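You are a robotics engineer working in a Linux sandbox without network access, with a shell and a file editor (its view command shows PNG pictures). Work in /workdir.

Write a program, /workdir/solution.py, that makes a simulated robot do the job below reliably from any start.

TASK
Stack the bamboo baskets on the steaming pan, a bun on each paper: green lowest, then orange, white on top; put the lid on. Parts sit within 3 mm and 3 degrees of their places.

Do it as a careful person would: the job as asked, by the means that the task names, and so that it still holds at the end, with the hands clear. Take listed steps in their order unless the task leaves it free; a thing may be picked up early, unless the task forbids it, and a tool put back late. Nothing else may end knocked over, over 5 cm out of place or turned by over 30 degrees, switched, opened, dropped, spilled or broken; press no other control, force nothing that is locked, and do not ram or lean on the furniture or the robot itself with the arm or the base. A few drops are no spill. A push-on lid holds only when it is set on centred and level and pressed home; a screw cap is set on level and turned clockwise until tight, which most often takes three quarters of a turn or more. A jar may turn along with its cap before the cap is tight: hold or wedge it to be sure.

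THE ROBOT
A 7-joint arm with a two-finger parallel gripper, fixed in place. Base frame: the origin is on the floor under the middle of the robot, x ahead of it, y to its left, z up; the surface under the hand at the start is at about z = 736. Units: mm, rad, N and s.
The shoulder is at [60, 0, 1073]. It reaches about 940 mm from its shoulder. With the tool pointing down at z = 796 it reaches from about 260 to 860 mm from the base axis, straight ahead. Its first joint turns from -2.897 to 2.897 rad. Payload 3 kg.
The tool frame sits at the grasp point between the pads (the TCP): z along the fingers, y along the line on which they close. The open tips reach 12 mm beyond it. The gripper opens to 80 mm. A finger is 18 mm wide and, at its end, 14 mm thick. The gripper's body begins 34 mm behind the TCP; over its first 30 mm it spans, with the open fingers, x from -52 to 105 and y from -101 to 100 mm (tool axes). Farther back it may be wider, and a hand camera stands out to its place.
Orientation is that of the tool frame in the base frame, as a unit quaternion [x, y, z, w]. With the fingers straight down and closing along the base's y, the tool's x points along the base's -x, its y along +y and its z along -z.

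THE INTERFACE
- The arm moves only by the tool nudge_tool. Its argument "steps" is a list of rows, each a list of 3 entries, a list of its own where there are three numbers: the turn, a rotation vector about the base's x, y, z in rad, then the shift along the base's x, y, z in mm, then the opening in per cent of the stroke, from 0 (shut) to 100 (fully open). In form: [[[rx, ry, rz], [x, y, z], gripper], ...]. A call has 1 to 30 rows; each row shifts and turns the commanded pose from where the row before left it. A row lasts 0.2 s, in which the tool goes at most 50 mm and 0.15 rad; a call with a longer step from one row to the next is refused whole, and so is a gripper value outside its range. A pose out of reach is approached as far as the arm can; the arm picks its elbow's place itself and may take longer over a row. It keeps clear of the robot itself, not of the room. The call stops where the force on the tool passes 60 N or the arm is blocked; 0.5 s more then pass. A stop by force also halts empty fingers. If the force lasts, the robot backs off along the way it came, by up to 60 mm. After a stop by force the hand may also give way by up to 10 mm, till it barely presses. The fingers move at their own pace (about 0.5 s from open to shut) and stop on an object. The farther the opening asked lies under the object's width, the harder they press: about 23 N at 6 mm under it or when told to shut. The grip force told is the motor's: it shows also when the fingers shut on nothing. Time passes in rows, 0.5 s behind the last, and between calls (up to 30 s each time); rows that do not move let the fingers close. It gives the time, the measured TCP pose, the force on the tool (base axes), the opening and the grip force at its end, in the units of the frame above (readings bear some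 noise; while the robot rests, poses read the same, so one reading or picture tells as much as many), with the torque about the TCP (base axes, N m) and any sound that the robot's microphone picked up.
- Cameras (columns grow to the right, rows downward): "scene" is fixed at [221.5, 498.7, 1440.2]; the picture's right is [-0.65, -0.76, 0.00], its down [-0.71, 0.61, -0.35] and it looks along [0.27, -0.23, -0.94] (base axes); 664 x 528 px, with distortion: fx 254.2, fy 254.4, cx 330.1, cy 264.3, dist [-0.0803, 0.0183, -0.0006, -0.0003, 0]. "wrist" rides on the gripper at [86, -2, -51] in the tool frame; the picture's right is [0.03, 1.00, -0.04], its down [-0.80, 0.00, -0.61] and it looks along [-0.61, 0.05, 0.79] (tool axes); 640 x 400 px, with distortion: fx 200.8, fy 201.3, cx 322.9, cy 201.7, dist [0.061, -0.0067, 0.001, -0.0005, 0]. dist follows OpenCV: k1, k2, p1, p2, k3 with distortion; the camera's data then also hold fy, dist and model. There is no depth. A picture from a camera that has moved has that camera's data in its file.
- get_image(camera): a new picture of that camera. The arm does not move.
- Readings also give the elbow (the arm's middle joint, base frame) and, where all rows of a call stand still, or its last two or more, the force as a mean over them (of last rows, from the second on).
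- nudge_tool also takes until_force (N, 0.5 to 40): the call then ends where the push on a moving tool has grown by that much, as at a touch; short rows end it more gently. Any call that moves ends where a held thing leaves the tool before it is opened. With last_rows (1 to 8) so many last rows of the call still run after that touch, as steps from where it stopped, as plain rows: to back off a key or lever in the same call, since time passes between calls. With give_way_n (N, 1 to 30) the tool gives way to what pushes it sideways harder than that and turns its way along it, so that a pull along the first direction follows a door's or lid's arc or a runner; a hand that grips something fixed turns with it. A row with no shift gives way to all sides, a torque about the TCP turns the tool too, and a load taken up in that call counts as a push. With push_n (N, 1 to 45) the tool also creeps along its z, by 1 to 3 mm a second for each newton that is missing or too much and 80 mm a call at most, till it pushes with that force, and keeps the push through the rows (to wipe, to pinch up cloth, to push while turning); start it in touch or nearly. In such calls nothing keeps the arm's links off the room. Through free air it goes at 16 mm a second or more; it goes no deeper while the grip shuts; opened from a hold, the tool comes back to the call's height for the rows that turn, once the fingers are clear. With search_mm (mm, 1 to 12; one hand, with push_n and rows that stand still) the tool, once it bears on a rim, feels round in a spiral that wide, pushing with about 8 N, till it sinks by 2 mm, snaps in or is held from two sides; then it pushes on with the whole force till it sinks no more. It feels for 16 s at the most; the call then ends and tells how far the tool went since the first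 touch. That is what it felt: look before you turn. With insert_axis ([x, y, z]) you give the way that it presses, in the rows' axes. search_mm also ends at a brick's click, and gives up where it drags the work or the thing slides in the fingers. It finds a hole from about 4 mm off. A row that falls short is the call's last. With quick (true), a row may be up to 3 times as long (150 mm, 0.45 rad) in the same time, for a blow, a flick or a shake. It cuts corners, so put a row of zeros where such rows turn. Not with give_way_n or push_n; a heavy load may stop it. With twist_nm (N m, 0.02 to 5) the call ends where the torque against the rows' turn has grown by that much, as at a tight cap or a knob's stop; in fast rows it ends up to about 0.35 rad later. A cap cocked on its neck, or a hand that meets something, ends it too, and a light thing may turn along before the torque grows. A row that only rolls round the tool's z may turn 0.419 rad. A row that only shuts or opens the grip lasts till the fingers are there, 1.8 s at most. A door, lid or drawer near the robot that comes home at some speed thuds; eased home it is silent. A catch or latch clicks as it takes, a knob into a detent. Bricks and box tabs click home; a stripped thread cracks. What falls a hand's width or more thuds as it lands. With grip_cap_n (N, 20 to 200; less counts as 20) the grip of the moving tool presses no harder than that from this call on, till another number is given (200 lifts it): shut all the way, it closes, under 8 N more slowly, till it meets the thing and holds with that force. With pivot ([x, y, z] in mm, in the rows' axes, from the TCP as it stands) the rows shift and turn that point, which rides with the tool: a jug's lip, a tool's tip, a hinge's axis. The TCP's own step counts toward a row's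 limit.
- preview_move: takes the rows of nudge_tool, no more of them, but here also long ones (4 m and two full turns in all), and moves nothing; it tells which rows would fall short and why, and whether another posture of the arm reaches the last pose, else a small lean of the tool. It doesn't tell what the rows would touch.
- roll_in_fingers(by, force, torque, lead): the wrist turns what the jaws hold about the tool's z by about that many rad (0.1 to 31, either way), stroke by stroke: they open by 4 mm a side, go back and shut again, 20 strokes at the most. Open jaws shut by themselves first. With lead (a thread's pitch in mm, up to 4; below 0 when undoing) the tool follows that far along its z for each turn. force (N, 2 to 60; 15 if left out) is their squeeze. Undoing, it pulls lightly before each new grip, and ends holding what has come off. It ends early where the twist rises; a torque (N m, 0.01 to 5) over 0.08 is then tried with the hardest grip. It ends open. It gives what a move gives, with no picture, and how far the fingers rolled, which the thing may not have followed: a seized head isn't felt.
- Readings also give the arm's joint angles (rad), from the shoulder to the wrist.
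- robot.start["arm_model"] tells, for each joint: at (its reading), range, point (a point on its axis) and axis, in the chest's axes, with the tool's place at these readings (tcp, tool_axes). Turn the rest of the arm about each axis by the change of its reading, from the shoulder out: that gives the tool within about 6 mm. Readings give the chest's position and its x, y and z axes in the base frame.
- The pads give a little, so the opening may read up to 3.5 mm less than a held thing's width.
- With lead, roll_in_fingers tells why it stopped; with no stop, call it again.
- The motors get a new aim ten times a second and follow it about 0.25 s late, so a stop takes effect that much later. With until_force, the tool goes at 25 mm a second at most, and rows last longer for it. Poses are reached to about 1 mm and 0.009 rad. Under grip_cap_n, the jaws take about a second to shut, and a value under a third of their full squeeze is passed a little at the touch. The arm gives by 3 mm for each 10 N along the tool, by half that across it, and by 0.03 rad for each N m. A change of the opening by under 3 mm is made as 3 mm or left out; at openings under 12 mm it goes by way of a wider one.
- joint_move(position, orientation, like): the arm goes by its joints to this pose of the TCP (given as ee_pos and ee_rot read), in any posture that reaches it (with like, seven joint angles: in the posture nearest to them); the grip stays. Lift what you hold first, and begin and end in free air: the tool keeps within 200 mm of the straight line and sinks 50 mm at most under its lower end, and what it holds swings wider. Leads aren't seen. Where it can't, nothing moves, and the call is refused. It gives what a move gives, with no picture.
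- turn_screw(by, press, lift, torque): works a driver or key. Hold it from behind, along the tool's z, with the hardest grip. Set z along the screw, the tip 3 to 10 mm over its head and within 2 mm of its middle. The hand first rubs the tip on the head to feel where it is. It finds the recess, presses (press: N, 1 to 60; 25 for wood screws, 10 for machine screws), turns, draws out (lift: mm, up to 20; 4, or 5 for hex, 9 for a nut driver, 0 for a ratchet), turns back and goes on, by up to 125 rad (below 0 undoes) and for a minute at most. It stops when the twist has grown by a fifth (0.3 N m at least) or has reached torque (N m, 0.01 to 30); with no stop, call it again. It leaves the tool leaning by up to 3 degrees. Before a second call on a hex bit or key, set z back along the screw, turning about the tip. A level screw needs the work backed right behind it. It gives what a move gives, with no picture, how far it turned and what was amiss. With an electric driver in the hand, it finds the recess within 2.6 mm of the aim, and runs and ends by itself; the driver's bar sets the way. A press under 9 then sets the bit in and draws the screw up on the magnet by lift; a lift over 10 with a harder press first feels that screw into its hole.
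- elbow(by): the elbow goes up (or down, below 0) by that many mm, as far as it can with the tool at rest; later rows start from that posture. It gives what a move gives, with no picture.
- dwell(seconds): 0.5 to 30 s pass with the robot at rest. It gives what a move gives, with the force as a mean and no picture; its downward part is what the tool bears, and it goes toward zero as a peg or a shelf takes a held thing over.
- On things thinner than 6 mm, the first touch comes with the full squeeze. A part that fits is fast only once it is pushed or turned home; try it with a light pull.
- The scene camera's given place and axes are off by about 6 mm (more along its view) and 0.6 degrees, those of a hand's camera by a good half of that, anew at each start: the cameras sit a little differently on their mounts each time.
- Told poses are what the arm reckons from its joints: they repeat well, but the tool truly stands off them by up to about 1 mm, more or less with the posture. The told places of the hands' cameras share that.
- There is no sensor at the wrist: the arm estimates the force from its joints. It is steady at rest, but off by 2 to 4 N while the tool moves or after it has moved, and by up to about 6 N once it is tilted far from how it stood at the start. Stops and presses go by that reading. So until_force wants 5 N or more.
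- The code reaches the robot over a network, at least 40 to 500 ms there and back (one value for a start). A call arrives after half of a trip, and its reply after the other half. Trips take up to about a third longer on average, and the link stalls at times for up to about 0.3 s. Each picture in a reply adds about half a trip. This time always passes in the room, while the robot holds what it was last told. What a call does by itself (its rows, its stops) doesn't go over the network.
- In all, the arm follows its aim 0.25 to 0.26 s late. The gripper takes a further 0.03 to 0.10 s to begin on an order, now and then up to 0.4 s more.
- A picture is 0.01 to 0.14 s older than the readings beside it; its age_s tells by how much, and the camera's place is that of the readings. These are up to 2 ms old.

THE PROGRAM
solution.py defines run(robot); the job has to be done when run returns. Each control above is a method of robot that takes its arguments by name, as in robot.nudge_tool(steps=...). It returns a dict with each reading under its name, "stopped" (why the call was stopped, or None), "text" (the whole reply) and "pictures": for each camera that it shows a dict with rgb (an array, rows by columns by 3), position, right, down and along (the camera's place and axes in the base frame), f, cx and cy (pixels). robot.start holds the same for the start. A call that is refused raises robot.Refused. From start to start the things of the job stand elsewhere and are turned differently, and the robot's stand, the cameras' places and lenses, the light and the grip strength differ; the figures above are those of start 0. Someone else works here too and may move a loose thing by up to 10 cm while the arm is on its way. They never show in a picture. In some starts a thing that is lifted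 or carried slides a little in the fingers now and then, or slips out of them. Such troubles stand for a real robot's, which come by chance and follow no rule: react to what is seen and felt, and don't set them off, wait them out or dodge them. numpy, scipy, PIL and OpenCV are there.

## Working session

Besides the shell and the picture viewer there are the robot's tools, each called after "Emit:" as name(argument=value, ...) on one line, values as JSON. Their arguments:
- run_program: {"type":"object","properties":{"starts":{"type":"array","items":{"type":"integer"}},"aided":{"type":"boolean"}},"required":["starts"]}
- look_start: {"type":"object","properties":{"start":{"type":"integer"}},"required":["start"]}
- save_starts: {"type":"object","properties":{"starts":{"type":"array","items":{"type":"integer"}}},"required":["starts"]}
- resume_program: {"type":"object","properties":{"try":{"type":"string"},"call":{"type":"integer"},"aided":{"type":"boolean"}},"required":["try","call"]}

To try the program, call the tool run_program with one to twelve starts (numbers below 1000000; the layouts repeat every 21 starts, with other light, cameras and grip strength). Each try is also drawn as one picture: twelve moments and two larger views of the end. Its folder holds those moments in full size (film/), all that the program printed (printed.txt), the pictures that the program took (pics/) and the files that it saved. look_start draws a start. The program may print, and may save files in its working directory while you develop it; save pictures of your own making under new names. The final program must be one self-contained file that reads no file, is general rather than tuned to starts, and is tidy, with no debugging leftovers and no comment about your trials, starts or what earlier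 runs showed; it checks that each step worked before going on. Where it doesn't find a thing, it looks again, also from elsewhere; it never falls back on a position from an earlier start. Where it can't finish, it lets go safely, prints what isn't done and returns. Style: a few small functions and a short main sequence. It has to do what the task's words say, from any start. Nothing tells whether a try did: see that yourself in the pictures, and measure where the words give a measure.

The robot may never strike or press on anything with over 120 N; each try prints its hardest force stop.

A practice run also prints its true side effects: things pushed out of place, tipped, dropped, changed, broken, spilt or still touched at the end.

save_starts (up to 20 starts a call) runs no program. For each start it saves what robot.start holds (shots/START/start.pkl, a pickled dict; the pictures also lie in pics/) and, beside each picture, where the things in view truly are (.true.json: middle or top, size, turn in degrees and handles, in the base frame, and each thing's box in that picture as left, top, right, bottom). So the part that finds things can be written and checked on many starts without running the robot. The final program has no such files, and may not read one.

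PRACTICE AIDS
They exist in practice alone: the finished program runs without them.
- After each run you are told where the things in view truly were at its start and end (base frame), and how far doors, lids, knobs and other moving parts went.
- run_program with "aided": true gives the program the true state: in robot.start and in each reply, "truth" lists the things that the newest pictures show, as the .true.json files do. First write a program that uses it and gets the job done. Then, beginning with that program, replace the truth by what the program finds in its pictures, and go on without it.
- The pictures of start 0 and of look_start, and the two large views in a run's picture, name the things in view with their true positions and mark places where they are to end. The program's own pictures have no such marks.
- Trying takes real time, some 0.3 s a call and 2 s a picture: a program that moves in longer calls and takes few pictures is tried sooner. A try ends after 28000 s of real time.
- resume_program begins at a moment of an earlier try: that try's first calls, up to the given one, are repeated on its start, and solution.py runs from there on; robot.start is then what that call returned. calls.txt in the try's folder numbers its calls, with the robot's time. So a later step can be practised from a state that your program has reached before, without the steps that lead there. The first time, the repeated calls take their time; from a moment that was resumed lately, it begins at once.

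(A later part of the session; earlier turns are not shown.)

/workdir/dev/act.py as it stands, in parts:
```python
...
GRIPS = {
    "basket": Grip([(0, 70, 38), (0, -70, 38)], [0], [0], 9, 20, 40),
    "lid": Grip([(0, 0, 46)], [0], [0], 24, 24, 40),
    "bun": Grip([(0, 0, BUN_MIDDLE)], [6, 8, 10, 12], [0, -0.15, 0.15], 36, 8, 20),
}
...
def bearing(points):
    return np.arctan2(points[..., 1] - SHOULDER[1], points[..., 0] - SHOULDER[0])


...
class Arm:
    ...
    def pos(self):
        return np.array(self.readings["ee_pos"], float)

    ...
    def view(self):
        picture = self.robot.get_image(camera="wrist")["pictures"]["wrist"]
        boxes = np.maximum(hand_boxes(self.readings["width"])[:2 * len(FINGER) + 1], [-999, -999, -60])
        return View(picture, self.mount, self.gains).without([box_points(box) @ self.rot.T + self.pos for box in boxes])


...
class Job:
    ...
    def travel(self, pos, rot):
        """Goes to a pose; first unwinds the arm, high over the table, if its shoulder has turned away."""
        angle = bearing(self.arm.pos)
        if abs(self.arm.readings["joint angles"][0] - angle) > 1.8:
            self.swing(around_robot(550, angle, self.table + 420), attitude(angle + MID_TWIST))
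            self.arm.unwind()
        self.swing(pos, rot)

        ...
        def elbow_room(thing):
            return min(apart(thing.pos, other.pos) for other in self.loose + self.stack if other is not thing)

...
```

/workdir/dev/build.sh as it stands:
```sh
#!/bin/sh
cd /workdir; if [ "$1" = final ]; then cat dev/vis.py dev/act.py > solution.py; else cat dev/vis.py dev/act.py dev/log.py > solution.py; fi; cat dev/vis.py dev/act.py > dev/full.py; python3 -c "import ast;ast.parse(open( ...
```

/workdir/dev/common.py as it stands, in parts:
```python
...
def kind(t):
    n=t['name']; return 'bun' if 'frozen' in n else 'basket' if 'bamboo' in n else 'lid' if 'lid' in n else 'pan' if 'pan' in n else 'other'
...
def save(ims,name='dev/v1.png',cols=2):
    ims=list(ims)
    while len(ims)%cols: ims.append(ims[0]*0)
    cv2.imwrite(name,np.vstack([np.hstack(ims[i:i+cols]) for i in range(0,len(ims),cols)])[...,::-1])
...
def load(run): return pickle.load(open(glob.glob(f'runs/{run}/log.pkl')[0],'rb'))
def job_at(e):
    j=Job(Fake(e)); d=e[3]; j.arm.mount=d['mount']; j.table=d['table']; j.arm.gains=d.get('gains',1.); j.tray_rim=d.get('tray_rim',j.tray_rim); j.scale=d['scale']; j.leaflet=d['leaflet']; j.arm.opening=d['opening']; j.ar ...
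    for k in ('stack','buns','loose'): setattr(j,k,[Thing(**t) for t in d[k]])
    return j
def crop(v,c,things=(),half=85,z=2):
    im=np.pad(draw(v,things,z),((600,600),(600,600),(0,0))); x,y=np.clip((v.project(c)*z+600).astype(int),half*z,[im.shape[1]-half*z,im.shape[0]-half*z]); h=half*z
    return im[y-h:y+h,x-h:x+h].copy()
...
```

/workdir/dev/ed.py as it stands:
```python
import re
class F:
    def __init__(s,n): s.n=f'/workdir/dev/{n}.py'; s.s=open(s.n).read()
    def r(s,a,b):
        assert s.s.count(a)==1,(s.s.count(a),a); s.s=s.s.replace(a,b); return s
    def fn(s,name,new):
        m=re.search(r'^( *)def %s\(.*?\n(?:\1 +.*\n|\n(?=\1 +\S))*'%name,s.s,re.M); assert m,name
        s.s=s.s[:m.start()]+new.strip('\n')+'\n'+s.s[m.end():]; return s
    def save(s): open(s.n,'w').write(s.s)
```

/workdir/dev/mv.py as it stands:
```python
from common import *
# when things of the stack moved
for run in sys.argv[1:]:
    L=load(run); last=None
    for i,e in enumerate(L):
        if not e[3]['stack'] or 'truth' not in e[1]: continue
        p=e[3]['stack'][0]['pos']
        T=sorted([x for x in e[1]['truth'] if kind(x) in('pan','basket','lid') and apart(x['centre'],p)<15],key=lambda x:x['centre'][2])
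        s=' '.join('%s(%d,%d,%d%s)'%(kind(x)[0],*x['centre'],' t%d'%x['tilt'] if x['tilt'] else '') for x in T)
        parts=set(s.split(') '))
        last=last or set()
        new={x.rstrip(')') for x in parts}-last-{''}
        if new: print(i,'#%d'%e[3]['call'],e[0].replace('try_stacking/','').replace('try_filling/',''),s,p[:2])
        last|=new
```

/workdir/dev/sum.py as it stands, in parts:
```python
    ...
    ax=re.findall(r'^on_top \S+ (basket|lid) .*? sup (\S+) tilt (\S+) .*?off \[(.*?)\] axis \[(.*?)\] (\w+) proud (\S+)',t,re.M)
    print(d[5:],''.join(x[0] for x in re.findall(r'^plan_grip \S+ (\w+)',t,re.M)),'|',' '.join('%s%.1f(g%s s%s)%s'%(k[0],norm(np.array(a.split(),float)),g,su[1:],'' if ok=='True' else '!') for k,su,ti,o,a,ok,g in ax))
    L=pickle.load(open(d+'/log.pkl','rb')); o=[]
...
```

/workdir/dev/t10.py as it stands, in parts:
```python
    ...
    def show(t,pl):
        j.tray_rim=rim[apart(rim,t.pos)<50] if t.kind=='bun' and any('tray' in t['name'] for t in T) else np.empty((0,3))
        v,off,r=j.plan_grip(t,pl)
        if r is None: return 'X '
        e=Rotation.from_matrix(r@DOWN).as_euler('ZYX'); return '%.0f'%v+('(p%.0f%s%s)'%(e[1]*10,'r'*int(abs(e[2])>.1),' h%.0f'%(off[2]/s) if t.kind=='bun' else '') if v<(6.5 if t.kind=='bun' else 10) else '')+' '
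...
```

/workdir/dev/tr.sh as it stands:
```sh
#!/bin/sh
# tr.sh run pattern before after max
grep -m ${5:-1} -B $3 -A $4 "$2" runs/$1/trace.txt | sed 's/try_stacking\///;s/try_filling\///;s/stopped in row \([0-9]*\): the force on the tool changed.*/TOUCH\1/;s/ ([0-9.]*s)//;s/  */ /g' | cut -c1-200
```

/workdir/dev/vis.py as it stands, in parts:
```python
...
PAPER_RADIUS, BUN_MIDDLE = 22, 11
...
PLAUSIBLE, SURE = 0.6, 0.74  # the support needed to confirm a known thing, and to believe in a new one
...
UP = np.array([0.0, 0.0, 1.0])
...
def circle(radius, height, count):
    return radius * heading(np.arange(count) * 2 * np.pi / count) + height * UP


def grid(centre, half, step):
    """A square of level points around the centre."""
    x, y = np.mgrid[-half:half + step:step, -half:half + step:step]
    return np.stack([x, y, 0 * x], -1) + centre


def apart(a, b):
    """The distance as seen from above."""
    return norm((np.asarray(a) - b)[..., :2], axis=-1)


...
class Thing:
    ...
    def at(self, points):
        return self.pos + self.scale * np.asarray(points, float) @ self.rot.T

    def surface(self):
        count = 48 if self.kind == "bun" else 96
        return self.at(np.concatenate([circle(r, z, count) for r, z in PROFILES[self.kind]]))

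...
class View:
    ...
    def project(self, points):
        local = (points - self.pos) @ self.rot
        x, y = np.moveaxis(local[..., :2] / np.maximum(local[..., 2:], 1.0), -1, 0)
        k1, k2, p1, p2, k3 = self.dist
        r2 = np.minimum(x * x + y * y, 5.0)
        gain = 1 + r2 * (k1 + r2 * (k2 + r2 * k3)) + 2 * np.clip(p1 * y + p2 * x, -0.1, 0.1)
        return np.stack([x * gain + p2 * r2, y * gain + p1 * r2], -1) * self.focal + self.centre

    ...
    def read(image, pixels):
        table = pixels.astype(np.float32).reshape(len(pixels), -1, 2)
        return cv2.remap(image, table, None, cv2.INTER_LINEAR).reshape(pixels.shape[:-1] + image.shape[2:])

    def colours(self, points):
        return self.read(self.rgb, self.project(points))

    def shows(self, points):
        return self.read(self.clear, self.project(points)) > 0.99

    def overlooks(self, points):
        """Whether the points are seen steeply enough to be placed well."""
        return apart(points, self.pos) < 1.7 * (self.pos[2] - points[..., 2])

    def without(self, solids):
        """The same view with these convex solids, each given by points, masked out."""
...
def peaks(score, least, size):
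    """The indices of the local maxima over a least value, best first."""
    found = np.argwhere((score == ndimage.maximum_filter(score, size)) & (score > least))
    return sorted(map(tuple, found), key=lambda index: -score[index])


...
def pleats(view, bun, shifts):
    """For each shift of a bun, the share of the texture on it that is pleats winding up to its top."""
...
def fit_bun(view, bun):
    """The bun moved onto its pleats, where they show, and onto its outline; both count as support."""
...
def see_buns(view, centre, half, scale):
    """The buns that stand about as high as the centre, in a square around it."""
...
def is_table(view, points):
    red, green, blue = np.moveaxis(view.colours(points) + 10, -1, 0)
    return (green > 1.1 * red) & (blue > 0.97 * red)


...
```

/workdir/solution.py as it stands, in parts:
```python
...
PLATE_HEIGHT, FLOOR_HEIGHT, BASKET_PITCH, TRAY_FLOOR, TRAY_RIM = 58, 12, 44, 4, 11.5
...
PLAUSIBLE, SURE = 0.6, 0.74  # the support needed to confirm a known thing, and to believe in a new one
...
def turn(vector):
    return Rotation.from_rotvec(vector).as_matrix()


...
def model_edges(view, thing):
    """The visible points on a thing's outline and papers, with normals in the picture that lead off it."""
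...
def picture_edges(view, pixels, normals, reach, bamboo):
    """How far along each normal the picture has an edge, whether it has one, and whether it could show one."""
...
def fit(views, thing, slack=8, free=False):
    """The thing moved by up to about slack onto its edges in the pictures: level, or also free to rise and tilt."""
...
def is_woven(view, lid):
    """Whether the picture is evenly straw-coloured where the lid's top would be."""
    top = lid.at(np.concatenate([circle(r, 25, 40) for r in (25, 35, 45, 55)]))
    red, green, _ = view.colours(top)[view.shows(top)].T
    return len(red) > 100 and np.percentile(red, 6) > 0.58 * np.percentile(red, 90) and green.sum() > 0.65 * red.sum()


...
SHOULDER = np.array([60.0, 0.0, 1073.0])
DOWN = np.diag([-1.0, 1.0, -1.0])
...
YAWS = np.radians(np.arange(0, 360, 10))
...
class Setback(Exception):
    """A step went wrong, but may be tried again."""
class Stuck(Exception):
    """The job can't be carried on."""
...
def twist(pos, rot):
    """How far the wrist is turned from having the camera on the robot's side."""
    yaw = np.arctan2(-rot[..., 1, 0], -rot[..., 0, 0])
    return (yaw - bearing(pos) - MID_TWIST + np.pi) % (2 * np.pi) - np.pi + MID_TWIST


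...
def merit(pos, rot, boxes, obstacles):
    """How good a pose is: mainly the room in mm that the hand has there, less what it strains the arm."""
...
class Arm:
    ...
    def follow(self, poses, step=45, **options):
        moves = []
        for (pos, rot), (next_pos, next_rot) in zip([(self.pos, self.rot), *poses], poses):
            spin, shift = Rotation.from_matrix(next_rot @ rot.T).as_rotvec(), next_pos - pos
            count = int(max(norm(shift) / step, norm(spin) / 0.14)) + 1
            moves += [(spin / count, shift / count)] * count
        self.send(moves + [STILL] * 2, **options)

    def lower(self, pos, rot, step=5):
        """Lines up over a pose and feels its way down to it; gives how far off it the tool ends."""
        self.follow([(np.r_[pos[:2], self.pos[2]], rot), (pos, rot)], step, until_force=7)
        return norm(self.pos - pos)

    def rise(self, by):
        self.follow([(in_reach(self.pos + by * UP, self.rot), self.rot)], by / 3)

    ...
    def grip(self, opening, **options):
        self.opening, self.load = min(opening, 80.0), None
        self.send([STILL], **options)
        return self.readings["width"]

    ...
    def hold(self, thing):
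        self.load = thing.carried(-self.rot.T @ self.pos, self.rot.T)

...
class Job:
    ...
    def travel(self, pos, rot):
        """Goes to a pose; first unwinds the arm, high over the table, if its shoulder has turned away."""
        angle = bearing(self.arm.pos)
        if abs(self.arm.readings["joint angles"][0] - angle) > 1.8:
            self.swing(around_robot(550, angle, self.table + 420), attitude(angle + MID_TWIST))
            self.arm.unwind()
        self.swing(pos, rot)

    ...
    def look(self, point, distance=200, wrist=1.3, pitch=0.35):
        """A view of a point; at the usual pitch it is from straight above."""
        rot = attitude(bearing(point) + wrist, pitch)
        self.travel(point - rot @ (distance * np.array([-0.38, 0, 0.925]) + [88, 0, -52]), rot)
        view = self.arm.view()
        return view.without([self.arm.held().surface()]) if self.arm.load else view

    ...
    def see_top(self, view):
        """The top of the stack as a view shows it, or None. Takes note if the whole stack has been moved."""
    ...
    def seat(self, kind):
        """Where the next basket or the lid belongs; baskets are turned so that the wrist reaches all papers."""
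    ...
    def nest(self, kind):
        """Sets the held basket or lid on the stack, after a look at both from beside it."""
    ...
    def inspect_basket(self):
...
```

```bash
cd /workdir && sed -i "s/'%s%.1f(g%s s%s)%s'%(k\[0\],norm(np.array(a.split(),float)),g,su\[1:\],'' if ok=='True' else '!')/'%s%.1f%s'%(k[0],norm(np.array(a.split(),float)),('' if ok=='True' else '!')+('(g%s s%s)'%(g,su) if float(g)>1.8 or float(su)<.85 else ''))/" dev/sum.py; python3 dev/sum.py 013; grep -h UNWIND runs/013*/trace.txt | cut -c1-130 | head -5; grep -c "UNWIND ref" runs/013*/trace.txt | grep -v :0;  python3 dev/mv.py 013_start45 013_start9; dev/tr.sh 013_start48 SETBACK 4 0; grep -n "PIC\|^note" runs/013_start15/trace.txt | tail -52 | head -12 | cut -c1-70
```

```text
013_start15 bgggbooobww | b0.7 b1.6 b1.5
      g0.9 g1.2 g1.0 dyaw0 | o1.0 o0.5 o0.6 dyaw-1
013_start42 bbgggbooobwwwl | b0.8 b1.2 b1.1 l0.8
      g0.3 g1.2 g0.9 dyaw-0 | o0.7 o0.9 o1.2 dyaw-1 | w0.4 w0.9 w0.4 dyaw-0
013_start43 bgggboooobwwwl | b1.2 b1.2 b1.5 l0.4
      g0.6 g0.9 g0.6 dyaw0 | o0.6 o0.9 o0.6 dyaw0 | w0.4 w1.0 w0.9 dyaw0
013_start44 bggggbooobwwwl | b1.1 b1.0 b0.8 l0.4
      g0.7 g1.1 g0.9 dyaw-0 | o0.9 o0.7 o0.9 dyaw1 | w1.4 w0.4 w0.5 dyaw0
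013_start45 bgggbooobwwwl | b0.6 b0.6 b0.8 l0.5
      g2.0 g0.6 g1.1 dyaw-1 | o1.2 o0.5 o1.1 dyaw0 | w0.9 w0.4 w1.0 dyaw0
013_start46 bgggbooobwwwl | b1.5 b1.5 b1.6 l0.1
      g0.9 g1.5 g0.4 dyaw1 | o0.9 o1.4 o0.8 dyaw0 | w1.6 w0.9 w0.8 dyaw-0
013_start48 bggggbooobwwwl | b0.4 b1.2 b1.2 l0.9
      g0.3 g0.7 g0.7 dyaw0 | o0.7 o0.3 o0.7 dyaw0 | w1.7 w1.1 w0.7 dyaw-1
013_start49 bggggbooobwwwl | b0.6 b0.6 b0.5 l0.9
      g0.9 g1.3 g0.4 dyaw-1 | o1.2 o1.5 o0.3 dyaw-0 | w0.6 w0.7 w0.3 dyaw-1
013_start52 bgggbooobwwwwwl | b0.9 b0.4 b0.6 l1.2
      g0.8 g0.8 g0.5 dyaw1 | o0.7 o1.0 o0.8 dyaw0 | w1.4 w1.9 w0.2 dyaw-0
013_start9 bggggbooobwwwl | b1.1 b0.3 b0.9 l0.6
      g1.0 g1.1 g1.3 dyaw0 | o0.5 o0.7 o0.4 dyaw0 | w0.5 w0.6 w0.7 dyaw-1
UNWIND [-0.7  0.6  1.8  1.8 -0.6  1.5 -0.5] [ 0.7 -0.   0.1  1.9 -0.   1.3 -0.9] [-0.2  0.3  0.1] t 443.0
UNWIND [-0.8  0.4  1.8  1.9 -0.4  1.4 -0.6] [ 0.5 -0.   0.2  1.9  0.   1.3 -1. ] [-0.2  0.2  0.5] t 521.3
UNWIND refused it found no way there; nothing moved
UNWIND [-2.   0.2  1.8  1.9 -0.2  1.3 -0.8] [-0.3 -0.   0.1  1.9  0.   1.3 -1. ] [-0.2  0.2 -0.2] t 462.6
UNWIND refused it found no way there; nothing moved
runs/013_start43/trace.txt:2
19 #40 survey/find_leaflet p(649,292,781) [648.6  292.41]
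30 #70 on_top/look p(649,292,781) b(649,292,836) [648.61 292.43]
50 #142 on_top/look p(649,292,781) b(649,292,836) b(649,293,884) [648.61 292.43]
70 #216 on_top/look p(649,292,781) b(649,292,836) b(649,293,884) b(649,293,932) [648.14 292.52]
90 #292 on_top/look p(649,292,781) b(649,292,836) b(649,293,884) b(649,293,932) l(649,292,982) [648.46 292.23]
9 #21 survey/find_leaflet p(646,-64,774) [646.6  -65.04]
20 #55 on_top/look p(647,-64,774) b(646,-64,826) [646.64 -65.01]
30 #95 inspect_basket/look p(647,-64,774) b(647,-64,826) [647.43 -65.46]
43 #144 on_top/look p(647,-64,774) b(647,-64,826) b(647,-65,870) [647.43 -65.46]
50 #168 inspect_basket/look p(647,-64,774) b(647,-64,826) b(648,-65,870) [647.86 -65.28]
54 #184 inspect_basket/look p(648,-64,774) b(648,-64,826) b(648,-65,870) [647.86 -65.28]
63 #217 on_top/look p(648,-64,774) b(648,-64,826) b(649,-65,870) b(648,-65,914) [647.86 -65.28]
74 #253 inspect_basket/look p(649,-64,774) b(649,-64,826) b(649,-65,870) b(649,-65,914) [648.79 -64.9 ]
83 #288 on_top/look p(649,-64,774) b(649,-64,826) b(649,-65,870) b(649,-65,914) l(649,-66,961) [648.79 -64.9 ]
 #96 t201 pick/grip n1 [511.7 364.9 765.1] miss [0.3 0.2 1.2] 0.002 F [-0.6 0.5 3.2] w 36.3 17.0 
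hold greenbun [509.3 364.7 739.4] sup 1.07 tilt 0.0 err [-0.7 -0.3 1.3] ttilt 0 local [ 1. -1.8 25.7]
 #97 t202 pick/rise n6 [511.4 365. 775.7] miss [-0.3 0.1 -1.4] 0.009 F [ 0. 1.6 -0.3] w 23.9 0.1 stopped in row 6: the held thing left the tool; the commanded pose is now the measured one 
 #98 t207 set_bun/travel/swing n19 [339.1 551.5 891.3] miss [0.1 0.1 0.4] 0.003 F [0.4 0.3 0.8] w 0.0 43.9 
SETBACK the bun slipped out of the fingers
364:note (1.6s) seen w known Lw
366:   #261 PIC 84 try_filling/find/look
367:note (1.1s) seen w known Lw
370:   #263 PIC 85 try_filling/pick
376:   #268 PIC 86 try_filling/set_bun
383:   #274 PIC 87 try_filling/inspect_basket/look
389:   #276 PIC 88 try_filling/find/sweep/look
390:note (1.7s) seen  known L
392:   #278 PIC 89 try_filling/find/sweep/look
393:note (1.7s) seen L known L
395:   #280 PIC 90 try_filling/find/sweep/look
396:note (1.3s) seen  known L
```

```bash
cd /workdir && python3 - <<'E'
import sys,re; sys.path.insert(0,'dev')
from common import *
L=load('013_start15'); ims=[]
for i,e in enumerate(L):
    if i>12 and ('find/' in e[0] or 'sweep' in e[0]):
        j=job_at(e); v=j.arm.view(); b=Thing('bun',np.array([818,250,j.table+4.]),j.scale)
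        if v.overlooks(b.pos) and v.shows(b.surface()).all():
            f=fit_bun(v,b); print(i,'%.0f s%.2f p%.2f %s%s'%(norm(b.pos-v.pos),f.support,pleats(v,b,grid(np.zeros(3),3,1).reshape(-1,3)).max(),'S'*any(apart(t.pos,b.pos)<9 for t in see_buns(v,b.pos,30,j.scale)),'K'*any(apart(t.pos,b.pos)<9 for t in job_at(L[min(i+1,len(L)-1)]).loose)),end=' | ')
            if len(ims)<12: ims.append(cv2.putText(crop(v,b.pos,[],33,3),str(i),(3,12),0,.5,(255,0,0)))
save(ims,cols=6); print()
L=load('013_start43')
print([(i,round(e[2]['joint angles'][0]-float(bearing(np.array(e[2]['ee_pos']))),1)) for i,e in enumerate(L) if abs(e[2]['joint angles'][0]-bearing(np.array(e[2]['ee_pos'])))>1.7])
E
grep -B1 -A1 UNWIND runs/013_start43/trace.txt | cut -c1-140
```

```text
13 380 s0.46 p0.10  | 24 212 s0.98 p0.57 SK | 28 258 s0.89 p0.40 SK | 32 229 s1.00 p0.50 SK | 44 295 s0.83 p0.27 SK | 48 234 s0.96 p0.53 SK | 52 220 s0.98 p0.45 S | 57 381 s0.40 p0.04  | 71 380 s0.41 p0.06 S | 78 524 s0.62 p0.01 S | 83 356 s0.76 p0.16  | 84 232 s0.86 p0.47  | 88 381 s0.53 p0.07  | 95 523 s0.66 p0.01 S | 96 515 s0.71 p0.10 S | 100 356 s0.72 p0.17 S | 105 618 s0.67 p0.01 S | 106 467 s0.65 p0.02 S | 
[(62, -1.9), (82, -2.1), (83, -1.8), (85, -2.3)]
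   #203 t442 try_stacking/nest/travel/swing n13 [ 609.9    8.2 1150.9] miss [-0.  0. -0.] 0.005 F [1.5 1.2 0.1] w 8.2 42.8  
UNWIND refused it found no way there; nothing moved
   #206 t447 try_stacking/nest/travel/swing n15 [ 611.2 -127.5  941.3] miss [-0.7  0.1 -0.1] 0.004 F [1.4 2.4 0.6] w 8.2 42.0  
--
   #212 t458 try_stacking/on_top/look/travel/swing n8 [ 595.7 -124.2 1151.7] miss [-0.3 -0.7  0.8] 0.004 F [2.9 1.  0.1] w 20.2 0.1  
UNWIND [-2.   0.2  1.8  1.9 -0.2  1.3 -0.8] [-0.3 -0.   0.1  1.9  0.   1.3 -1. ] [-0.2  0.2 -0.2] t 462.6
   #215 t465 try_stacking/on_top/look/travel/swing n9 [ 593.8  -17.7 1031.2] miss [ 0.6 -0.5  0.5] 0.004 F [0.8 0.5 0.4] w 20.2 0.1  
--
   #283 t628 try_stacking/nest/travel/swing n12 [ 607.8   48.7 1151.7] miss [-0.1  0.4  0.8] 0.007 F [ 0.   0.9 -1.5] w 24.1 33.7  
UNWIND refused it found no way there; nothing moved
   #286 t633 try_stacking/nest/travel/swing n13 [570.3 -69.1 995.8] miss [-0.3 -0.1  0.3] 0.003 F [ 1.7  2.  -0.4] w 24.1 33.4  
```

View /workdir/dev/v1.png

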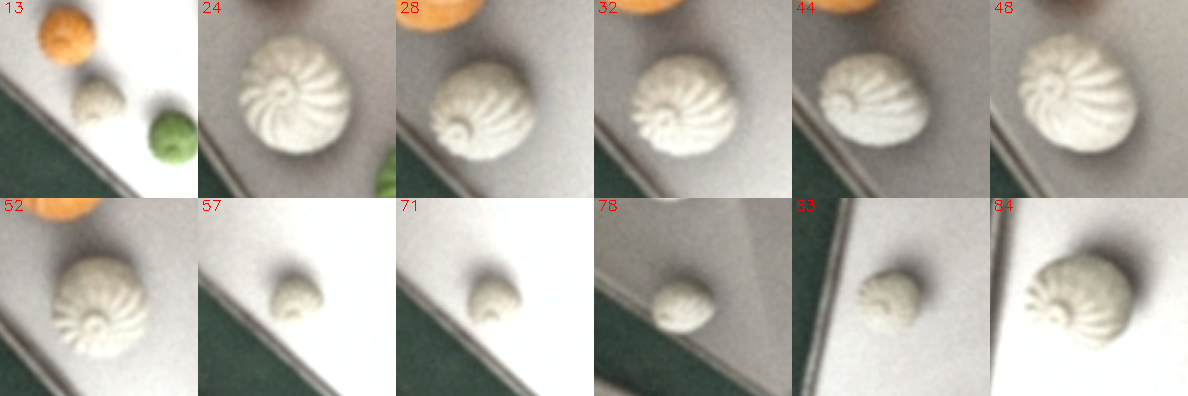

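```bash
cd /workdir && cat > dev/t20.py <<'E'
from common import *
from multiprocessing import Pool
def scores(view, centre, half, scale):
    middles = grid(centre + BUN_MIDDLE * scale * UP, half, 2.5)
    sight = middles - view.pos
    side = np.cross(sight, [1, 0, 0])
    axes = [a / norm(a, axis=-1, keepdims=True) for a in (side, np.cross(sight, side))]
    spokes = np.stack([x * axes[0] + y * axes[1] for x, y, _ in circle(1, 0, 24)], 2)
    inner, outer = (view.project(middles[:, :, None] + (17.7 * scale + d) * spokes) for d in (-2.5, 2.5))
    inside, outside = (np.log(view.read(view.rgb, pixels) + 15) for pixels in (inner, outer))
    contrast = norm((inside - outside) @ (2.5 * np.eye(3) - 0.5), axis=-1) * view.read(view.clear, outer)
    mottling = norm((inside - inside.mean(-1, keepdims=True)).std(2), axis=-1)
    tab=is_table(view,middles)
    return middles,[(contrast / (contrast + 0.3)).mean(2) - mottling - ~view.overlooks(middles),
      (contrast / (contrast + 0.3)).mean(2) - mottling - ~view.overlooks(middles)-tab,
      (contrast / (contrast + 0.15)).mean(2) - 1.5*mottling - ~view.overlooks(middles)-tab,
      (contrast / (contrast + 0.1)).mean(2) - mottling/(.3+norm((inside - inside.mean(-1, keepdims=True)).mean(2),axis=-1)) - ~view.overlooks(middles)-tab]
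def go(d):
    L=pickle.load(open(d+'/log.pkl','rb')); R=[]
    for i,e in enumerate(L[:90]):
        if e[0].endswith('try_filling/find/look') or e[0].endswith('survey/sweep/look'):
            j=job_at(e); v=j.arm.view().without([t.surface() for t in j.stack] + [j.leaflet] * bool(len(j.leaflet)))
            m,S=scores(v,np.r_[v.pos[:2],j.table+4],min(1.7 * (v.pos[2] - j.table), 420),j.scale); P=[peaks(s,.1,5) for s in S]; Q=[np.array([m[k] for k in p]) for p in P]
            for x in e[1]['truth']:
                b=Thing('bun',np.r_[x['centre'][:2],j.table+4],j.scale)
                if kind(x)=='bun' and x['centre'][2]<j.table+30 and v.shows(b.surface()).all() and apart(b.pos,v.pos)<1.2*(v.pos[2]-j.table):
                    r=[]
                    for s,p,q in zip(S,P,Q):
                        k=np.flatnonzero(apart(q,b.pos)<6); r+=[k[0],s[p[k[0]]]] if len(k) else [999,0]
                    R.append([norm(b.pos-v.pos)<280,'white' in x['name'],*r])
    return R
with Pool(2) as P: R=np.array(sum(P.map(go,sorted(sum((glob.glob(f'runs/{a}*') for a in sys.argv[1:]),[]))),[]),float)
for near in (1,0):
  for w in (1,0):
    r=R[(R[:,0]==near)&(R[:,1]==w)]; print('near',near,'white',w,len(r))
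    for k in range(4): print('    rank>=24: %d  >=48: %d none %d'%((r[:,2+2*k]>=24).sum(),(r[:,2+2*k]>=48).sum(),(r[:,2+2*k]==999).sum()),np.percentile(r[r[:,3+2*k]>0,3+2*k],[0,2,10,50]))
E
time python3 dev/t20.py 013
```

```text
near 1 white 1 181
    rank>=24: 13  >=48: 13 none 13 [0.37 0.45 0.51 0.61]
    rank>=24: 13  >=48: 13 none 13 [0.37 0.45 0.51 0.61]
    rank>=24: 14  >=48: 14 none 14 [0.49 0.56 0.64 0.73]
    rank>=24: 17  >=48: 17 none 17 [0.53 0.59 0.68 0.77]
near 1 white 0 175
    rank>=24: 0  >=48: 0 none 0 [0.63 0.64 0.65 0.69]
    rank>=24: 0  >=48: 0 none 0 [0.63 0.64 0.65 0.69]
    rank>=24: 0  >=48: 0 none 0 [0.64 0.66 0.72 0.75]
    rank>=24: 0  >=48: 0 none 0 [0.76 0.77 0.79 0.81]
near 0 white 1 50
    rank>=24: 14  >=48: 14 none 11 [0.32 0.33 0.43 0.62]
    rank>=24: 14  >=48: 13 none 11 [0.32 0.33 0.43 0.62]
    rank>=24: 12  >=48: 10 none 9 [0.43 0.43 0.56 0.74]
    rank>=24: 13  >=48: 12 none 11 [0.43 0.45 0.62 0.77]
near 0 white 0 75
    rank>=24: 0  >=48: 0 none 0 [0.62 0.63 0.65 0.71]
    rank>=24: 0  >=48: 0 none 0 [0.62 0.63 0.65 0.71]
    rank>=24: 0  >=48: 0 none 0 [0.67 0.69 0.73 0.78]
    rank>=24: 0  >=48: 0 none 0 [0.72 0.76 0.79 0.82]
real	1m1.565s
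user	1m26.554s
sys	0m13.243s
```

```bash
cd /workdir && python3 - <<'E'
s=open('dev/t20.py').read()
a=s.index("    tab=is_table"); b=s.index("def go")
s=s[:a]+'''    ok=~view.overlooks(middles); d=inside-outside; cl=view.read(view.clear, outer); ch=d-d.mean(-1,keepdims=True); sat=lambda c,k:(c/(c+k))
    c2=norm(d @ (6 * np.eye(3) - 1.85), axis=-1)*cl
    c3=norm((ch*cl[...,None]).mean(2),axis=-1)
    return middles,[sat(contrast,.3).mean(2) - mottling - ok,
      sat(c2,.3).mean(2) - mottling - ok,
      sat(c2,.3).mean(2) - 2*mottling - ok,
      .7*sat(contrast,.3).mean(2)+.3*sat(c3,.04) - mottling - ok]
'''+s[b:]
s=s.replace("for w in (1,0)","for w in (1,0)").replace("<6)","<5.5)")
s=s.replace("    for k in range(4): print('    rank","    for k in range(4) if w else (1,2,3): print('    rank")
open('dev/t20.py','w').write(s)
E
python3 dev/t20.py 013
```

```text
near 1 white 1 181
    rank>=24: 13  >=48: 13 none 13 [0.37 0.45 0.51 0.61]
    rank>=24: 10  >=48: 9 none 8 [0.3  0.4  0.43 0.5 ]
    rank>=24: 14  >=48: 13 none 12 [0.28 0.37 0.4  0.47]
    rank>=24: 24  >=48: 18 none 16 [0.27 0.37 0.45 0.51]
near 1 white 0 175
    rank>=24: 0  >=48: 0 none 0 [0.74 0.75 0.77 0.8 ]
    rank>=24: 0  >=48: 0 none 0 [0.57 0.59 0.67 0.73]
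    rank>=24: 0  >=48: 0 none 0 [0.68 0.69 0.7  0.73]
near 0 white 1 50
    rank>=24: 15  >=48: 15 none 12 [0.32 0.33 0.42 0.62]
    rank>=24: 16  >=48: 9 none 6 [0.33 0.34 0.38 0.48]
    rank>=24: 16  >=48: 13 none 10 [0.3  0.31 0.35 0.47]
    rank>=24: 20  >=48: 16 none 12 [0.33 0.34 0.37 0.53]
near 0 white 0 75
    rank>=24: 0  >=48: 0 none 0 [0.71 0.74 0.76 0.79]
    rank>=24: 0  >=48: 0 none 0 [0.58 0.64 0.68 0.74]
    rank>=24: 0  >=48: 0 none 0 [0.67 0.68 0.69 0.74]
```

```bash
cd /workdir && cat > dev/t21.py <<'E'
from common import *
from multiprocessing import Pool
def go(d):
    L=pickle.load(open(d+'/log.pkl','rb')); R=[]; ims=[]; F=[]
    for i,e in enumerate(L[:90]):
        if e[0].endswith('try_filling/find/look') or e[0].endswith('survey/sweep/look'):
            j=job_at(e); v=j.arm.view().without([t.surface() for t in j.stack] + [j.leaflet] * bool(len(j.leaflet)))
            B=see_buns(v,np.r_[v.pos[:2],j.table+4],min(1.7 * (v.pos[2] - j.table), 420),j.scale)
            F+=[('sweep' in e[0],b.support) for b in B if all(apart(b.pos,x['centre'])>(20 if kind(x)=='bun' else 80) for x in e[1]['truth'] if kind(x)!='other')]
            for x in e[1]['truth']:
                b=Thing('bun',np.r_[x['centre'][:2],j.table+4],j.scale)
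                if kind(x)=='bun' and 'white' in x['name'] and x['centre'][2]<j.table+30 and v.shows(b.surface()).all() and apart(b.pos,v.pos)<1.2*(v.pos[2]-j.table):
                    s=max([t.support for t in B if apart(t.pos,b.pos)<4]+[0]); R.append([norm(b.pos-v.pos)<280,s])
                    if s<.74: ims.append(cv2.putText(crop(v,b.at(12*UP),B,25,3),'%s %d %.2f'%(d[14:],i,s),(3,12),0,.45,(255,0,0)))
    return R,ims,F
with Pool(2) as P: O=P.map(go,sorted(sum((glob.glob(f'runs/{a}*') for a in sys.argv[1:]),[])))
R,ims,F=(sum((o[k] for o in O),[]) for k in range(3)); R=np.array(R,float); F=np.array(F,float).reshape(-1,2)
for n in (1,0): r=R[R[:,0]==n,1]; print('near',n,len(r),'missed',(r==0).sum(),'weak',((r>0)&(r<.74)).sum(),'false',(F[:,0]!=n).sum(),'false sure',((F[:,0]!=n)&(F[:,1]>.74)).sum())
save(ims[:32],cols=8)
E
python3 dev/t21.py 013
```

```text
near 1 181 missed 13 weak 0 false 3 false sure 1
near 0 50 missed 13 weak 4 false 5 false sure 0
```

View /workdir/dev/v1.png

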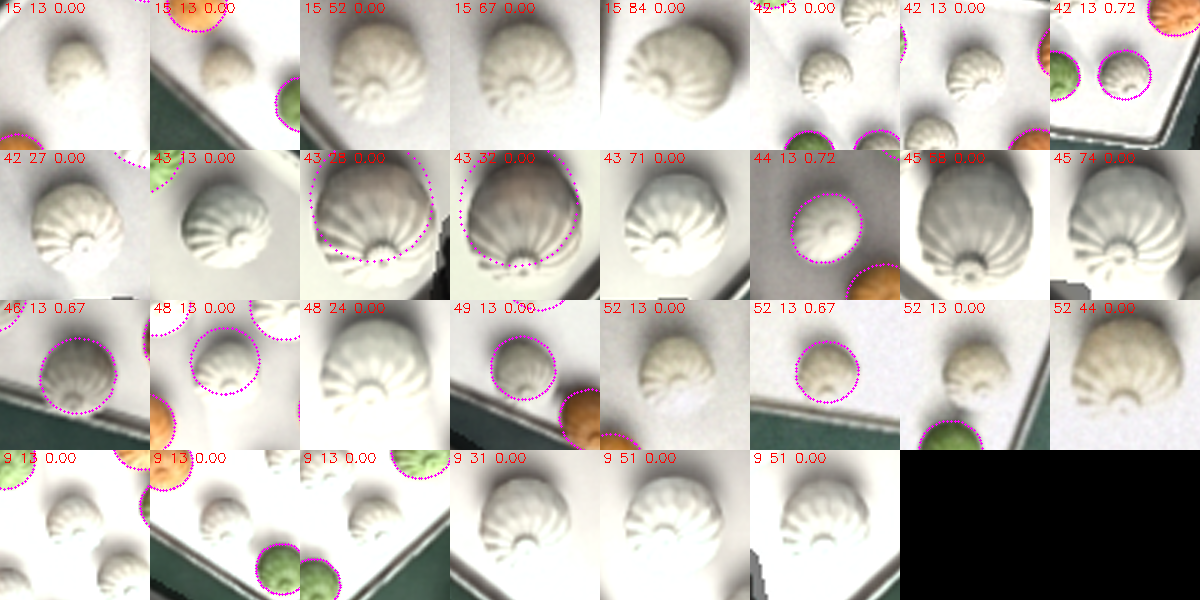

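```bash
cd /workdir && python3 - <<'E'
import sys,re; sys.path.insert(0,'dev')
from ed import F
F('vis').r("shifts = grid(np.zeros(3), 5, 1).reshape(-1, 3)","shifts = grid(np.zeros(3), 10, 1.25).reshape(-1, 3)").r("peaks(score, 0.35, 5)[:24]","peaks(score, 0.3, 5)[:24]").save()
a=F('act')
a.r("if new.support > SURE\n","if new.kind == \"bun\" or new.support > SURE\n")
a.r('''        def elbow_room(thing):
            return min(apart(thing.pos, other.pos) for other in self.loose + self.stack if other is not thing)
''','''        def appeal(thing):
            others = [other.pos for other in self.loose + self.stack if other is not thing]
            return thing.support > SURE, apart(others, thing.pos).min()
''').r("key=elbow_room","key=appeal")
a.r('''            if self.load and self.readings["width"] < 0.4 * GRIPS[self.load.kind].width:
''','''            lost = "left the tool" in str(self.readings["stopped"])
            if self.load and (lost or self.readings["width"] < 0.4 * GRIPS[self.load.kind].width):
''')
a.save()
E
dev/build.sh; time python3 dev/t21.py 013; python3 dev/t21.py 010
```

```text
1033 solution.py
near 1 181 missed 3 weak 1 false 3 false sure 1
near 0 50 missed 10 weak 4 false 5 false sure 0
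near 1 177 missed 1 weak 3 false 1 false sure 0
near 0 50 missed 13 weak 2 false 6 false sure 0
real	1m52.026s
user	2m55.047s
sys	0m14.233s
```

```bash
cd /workdir && cat > dev/t22.py <<'E'
from common import *
for d in sorted(sum((glob.glob(f'runs/{a}*') for a in sys.argv[1:]),[])):
    L=pickle.load(open(d+'/log.pkl','rb')); seen=[]; tab=L[-1][3]['table']; o=[]
    for i,e in enumerate(L):
        for x in e[1]['truth']:
            if (kind(x)!='other' or 'tray' in x['name']) and x['foot_top_z'][0]<tab+8 and not any(y['name']==x['name'] and apart(y['centre'],np.array(x['centre']))<6 for y in seen):
                seen.append(x)
                if sum(y['name']==x['name'] for y in seen)>(3 if kind(x) in('bun','basket') else 1): o.append('%s t%.0f'%(x['name'],e[2]['t']))
    if o: print(d[5:],o)
E
python3 dev/t22.py 009 010 012 013
```

```text
009_start20 ['frozen orange bun t222']
010_start14 ['frozen green bun t206']
010_start15 ['small bamboo basket t174']
010_start18 ['small bamboo basket t288']
010_start8 ['small bamboo basket t223']
013_start42 ['small bamboo basket t84']
013_start44 ['frozen green bun t154']
013_start45 ['steaming pan t31']
013_start52 ['frozen white bun t474']
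```

```bash
cd /workdir && cat > dev/t23.py <<'E'
from common import *
R={}
for d in sorted(sum((glob.glob(f'runs/{a}*') for a in sys.argv[1:]),[])):
    L=pickle.load(open(d+'/log.pkl','rb'))
    for i,e in enumerate(L[:-1]):
        w='basket' if 'inspect' in e[0] else 'tray' if e[0].endswith('try_filling/find/look') else None
        if not w: continue
        j=job_at(e); v=j.arm.view()
        for x in e[1]['truth']:
            if kind(x)!='bun': continue
            b=Thing('bun',np.r_[x['centre'][:2],x['foot_top_z'][0]],j.scale)
            if norm(b.pos-v.pos)>230 or not v.shows(b.surface()).all() or (b.pos[2]>j.stack[-1].pos[2])!=(w=='basket') or (w=='tray' and b.pos[2]>j.table+9): continue
            r,g,bl=np.median(v.colours(b.at(circle(10, 24, 24))), axis=0)+5
            R.setdefault((x['name'].split()[1],w),[]).append([g/bl,r/bl,g/r])
for k in sorted(R): print(k,len(R[k]),'g/b r/b g/r min',np.min(R[k],0),'max',np.max(R[k],0))
E
python3 dev/t23.py 009 010 013
```

```text
('green', 'basket') 181 g/b r/b g/r min [1.41 1.24 1.09] max [1.83 1.54 1.21]
('green', 'tray') 115 g/b r/b g/r min [1.42 1.24 1.12] max [1.8  1.52 1.23]
('orange', 'basket') 161 g/b r/b g/r min [1.44 1.83 0.61] max [2.03 3.08 0.81]
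('orange', 'tray') 183 g/b r/b g/r min [1.42 1.79 0.65] max [2.08 2.92 0.89]
('white', 'basket') 175 g/b r/b g/r min [1.02 1.02 0.94] max [1.13 1.19 1.02]
('white', 'tray') 244 g/b r/b g/r min [1.   1.   0.95] max [1.1  1.15 1.02]
```

```bash
cd /workdir && python3 - <<'E'
import sys,re,pickle; sys.path.insert(0,'dev')
from ed import F
s=pickle.load(open('shots/9/start.pkl','rb')); print(list(s))
v=F('vis')
v.r("green < 1.2 * blue and red < 1.35 * blue","green < 1.26 * blue and red < 1.5 * blue").save()
a=F('act')
a.fn('set_down','''
    def set_down(self, pos, rot, leeway):
        """Lowers the held thing to a pose and lets go, unless it touches more than leeway above; tells which."""
        if self.lower(pos + 9 * UP, rot) < 3:
            self.lower(pos - 1.5 * UP, rot, 2)
        if norm(self.pos - pos) > leeway:
            return False
        pos = np.r_[pos[:2], self.pos[2] + 1]
        for _ in range(5):
            if apart(self.held().pos, pos + rot @ self.load.pos) > 0.55:
                self.follow([(pos, rot)])
        self.grip(self.readings["width"] + 0.6 * GRIPS[self.load.kind].spare)
        self.rise(45)
        return True
''')
a.fn('nest','''
    def aim_at_seat(self, kind):
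        """The tool's pose that seats the held basket or lid, after a look at it and the stack from beside."""
        spin = self.handiest(self.seat(kind), YAWS[::12] if kind == "basket" else YAWS)
        for far in (0, 1, 2):
            pos, rot = self.arm.pose_for(self.seat(kind), spin)
            side = np.sign(self.arm.load.pos[1] if kind == "basket" else rot[:, 1] @ (self.arm.pos - pos))
            self.travel(pos + side * (165 + 50 * far) * rot[:, 1] + (35 + 70 * far) * UP, rot)
            view = self.arm.view()
            held = fit([view], self.arm.held(), 10, free=True)
            if held.support > PLAUSIBLE:
                self.arm.hold(held)
            if self.see_top(view.without([self.arm.held().surface()])):
                return self.arm.pose_for(self.seat(kind), spin)
        raise Setback("the stack is not where it was")
''')
a.r('''        self.nest(kind)
''','''        if not any(self.put(*self.aim_at_seat(kind), leeway) for leeway in (4, 15)):
            raise Setback(f"the {kind} met something above its seat")
''')
a.r('''    def handiest(self''','''    def put(self, pos, rot, leeway):
        self.travel(pos, rot)
        return self.arm.set_down(pos, rot, leeway)

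    def handiest(self''')
a.r('''        return max((turn(a * UP) for a in turns),
                   key=lambda spin: merit(*self.arm.pose_for(replace(place, rot=spin @ place.rot)), boxes, obstacles))
''','''        return max(turns, key=lambda spin: merit(*self.arm.pose_for(place, spin), boxes, obstacles))
''')
a.fn('pose_for','''
    def pose_for(self, place, spin):
        """The tool's pose that has the held thing in this place, turned by spin about its axis."""
        rot = turn(spin * UP) @ place.rot @ self.load.rot.T
        return place.pos - rot @ self.load.pos, rot
''')
a.r("self.arm.pose_for(replace(place, rot=self.handiest(place, YAWS)))","self.arm.pose_for(place, self.handiest(place, YAWS))")
a.r('''        self.arm.set_down(pos, rot)
        self.buns.append(place)''','''        if not self.arm.set_down(pos, rot, 15):
            raise Setback("the bun met something above its paper")
        self.buns.append(place)''')
a.r('''        self.inspect_basket()
''','''        self.inspect_basket()
        if any(bun.colour != colour for bun in self.buns):
            raise Setback(f"a bun in the basket doesn't look {colour}")
''')
a.fn('withdraw','''
    def withdraw(self):
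        """Puts back whatever is still held and takes the hand clear."""
        for _ in range(3):
            with suppress(Setback):
                if self.arm.load:
                    self.put(*self.taken_at, np.inf)
                return self.arm.rise(80)
''')
a.r('''        if abs(self.arm.readings["joint angles"][0] - angle) > 1.8:''','''        if not self.arm.load and abs(self.arm.readings["joint angles"][0] - angle) > 1.5:''')
a.r('''f"no {colour} {kind} was found"''','''f"no {(colour + ' ' + kind).strip()} was found"''')
a.save()
E
dev/build.sh final; awk 'length>120{print NR": "$0}' solution.py
```

```text
['stopped', 'text', 't', 'ee_pos', 'ee_rot', 'wrist_force', 'wrist_torque', 'width', 'gripper_force', 'joint angles', 'elbow', 'chest position', 'chest axes', 'pictures', 'arm_model']
970 solution.py
284:     """For each point on a thing's edges: how it moves in px with each of six motions, and what the picture has there."""
300:         rates, offsets, found, telling = map(np.concatenate, zip(*(match_edges(v, thing, share * slack) for v in views)))
341:         things.append(basket if basket.support > lid.support else replace(lid, support=lid.support * is_woven(view, lid)))
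358:     bun = fit([view], replace(bun, pos=bun.pos + shifts[shares.argmax()]), 0) if shares.max() > 0.3 else fit([view], bun, 3)
505:     return wrist + np.array([[-20, 0], [30, 0], [75, 0], [30, 90], [80, 90], [0, 180], [60, 180], [0, 270]]) @ [left, forearm]
647:         start, end = (np.r_[apart(p, SHOULDER), bearing(p), p[2], twist(p, r), Rotation.from_matrix(r @ DOWN).as_euler("ZYX")[1:]]
696:                     metal = np.concatenate([view.colours(seen.at(circle(45, PLATE_HEIGHT, 40))) for view, seen, _ in sightings])
899:             self.buns = [bun for bun in see_buns(view, middle, 70, self.scale) if apart(bun.pos, middle) < 60 and bun.support > SURE]
```

```bash
cd /workdir && python3 - <<'E'
import sys,re,pickle; sys.path.insert(0,'dev')
from ed import F
v=F('vis')
v.fn('match_edges','''
def match_edges(view, thing, reach):
    """For each point on a thing's edges: its px per step of six motions, and what the picture has there."""
    points, normals = model_edges(view, thing)
    if len(points) < 16:
        return np.zeros((1, 6)), np.zeros(1), *np.zeros((2, 1), bool)
    pixels = view.project(points)
    motions = [*np.eye(3), *(np.cross(axis, points - thing.pos) / 60 for axis in np.eye(3))]
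    rates = np.array([((view.project(points + motion) - pixels) * normals).sum(1) for motion in motions]).T
    return rates, *picture_edges(view, pixels, normals, reach, thing.kind in ("basket", "lid"))
''')
v.r('''    moved = np.zeros(6)
    for share in (1, 0.7, 0.4, 0.2, 0, 0):
        rates, offsets, found, telling = map(np.concatenate, zip(*(match_edges(v, thing, share * slack) for v in views)))
        rates, change = rates * used, np.zeros(6)
        reach = max(share * slack * views[0].focal[0] / norm(thing.pos - views[0].pos), 2.0)
''','''    moved, px_per_mm = np.zeros(6), views[0].focal[0] / norm(thing.pos - views[0].pos)
    for reach in np.maximum(slack * px_per_mm * np.array([1, 0.7, 0.4, 0.2, 0, 0]), 2.0):
        rates, offsets, found, telling = map(np.concatenate, zip(*(match_edges(v, thing, reach) for v in views)))
        rates, change = rates * used, np.zeros(6)
''')
v.r('''        things.append(basket if basket.support > lid.support else replace(lid, support=lid.support * is_woven(view, lid)))
''','''        if basket.support > lid.support:
            things.append(basket)
        elif is_woven(view, lid):
            things.append(lid)
''')
v.r('''    bun = fit([view], replace(bun, pos=bun.pos + shifts[shares.argmax()]), 0) if shares.max() > 0.3 else fit([view], bun, 3)
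''','''    shift, slack = (shifts[shares.argmax()], 0) if shares.max() > 0.3 else (0, 3)
    bun = fit([view], replace(bun, pos=bun.pos + shift), slack)
''')
v.save()
a=F('act')
a.r('''    return wrist + np.array([[-20, 0], [30, 0], [75, 0], [30, 90], [80, 90], [0, 180], [60, 180], [0, 270]]) @ [left, forearm]
''','''    balls = np.array([[-20, 0], [30, 0], [75, 0], [30, 90], [80, 90], [0, 180], [60, 180], [0, 270]])
    return wrist + balls @ [left, forearm]
''')
a.r('''        start, end = (np.r_[apart(p, SHOULDER), bearing(p), p[2], twist(p, r), Rotation.from_matrix(r @ DOWN).as_euler("ZYX")[1:]]
                      for p, r in ((self.arm.pos, self.arm.rot), (pos, rot)))
''','''        start, end = polar(self.arm.pos, self.arm.rot), polar(pos, rot)
''')
a.r('''def stretch(pos, rot):''','''def polar(pos, rot):
    """A pose as its radius, bearing, height, twist, pitch and roll."""
    lean = Rotation.from_matrix(rot @ DOWN).as_euler("ZYX")[1:]
    return np.r_[apart(pos, SHOULDER), bearing(pos), pos[2], twist(pos, rot), lean]


def stretch(pos, rot):''')
a.r('''                    metal = np.concatenate([view.colours(seen.at(circle(45, PLATE_HEIGHT, 40))) for view, seen, _ in sightings])
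                    tint = np.median((metal + 1) / (metal[:, 1:2] + 1), axis=0)
                    self.arm.mount, self.arm.gains = mount, tint.max() / tint
''','''                    self.arm.mount, self.arm.gains = mount, white_balance(sightings)
''')
a.fn('inspect_basket','''
    def inspect_basket(self):
        """Places the top basket and its buns anew; looks from another side if one of them doesn't show."""
        expected = len(self.buns)
        for wrist, distance in ((1.3, 170), (0.3, 170), (1.3, 300), (2.3, 170)):
            middle = self.stack[-1].at(FLOOR_HEIGHT * UP)
            view = self.look(middle, distance, wrist)
            buns = see_buns(view, middle, 70, self.scale)
            self.buns = [bun for bun in buns if apart(bun.pos, middle) < 60 and bun.support > SURE]
            top = self.see_top(view)
            if top and apart(top.pos, middle) < 5:
                self.stack[-1] = top
                if len(self.buns) >= expected:
                    return
        if not top:
            raise Stuck("the stack was not found again")
''')
a.save()
F('vis').r('''def in_open(view''','''def white_balance(sightings):
    """The colour gains that make the pan's plate grey."""
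    metal = np.concatenate([view.colours(pan.at(circle(45, PLATE_HEIGHT, 40))) for view, pan, _ in sightings])
    tint = np.median((metal + 1) / (metal[:, 1:2] + 1), axis=0)
    return tint.max() / tint


def in_open(view''').save()
E
dev/build.sh final; awk 'length>120{print NR": "$0}' solution.py; python3 -m pyflakes solution.py 2>&1 | head; dev/build.sh
```

```text
988 solution.py
python3.13: No module named pyflakes
1052 solution.py
```

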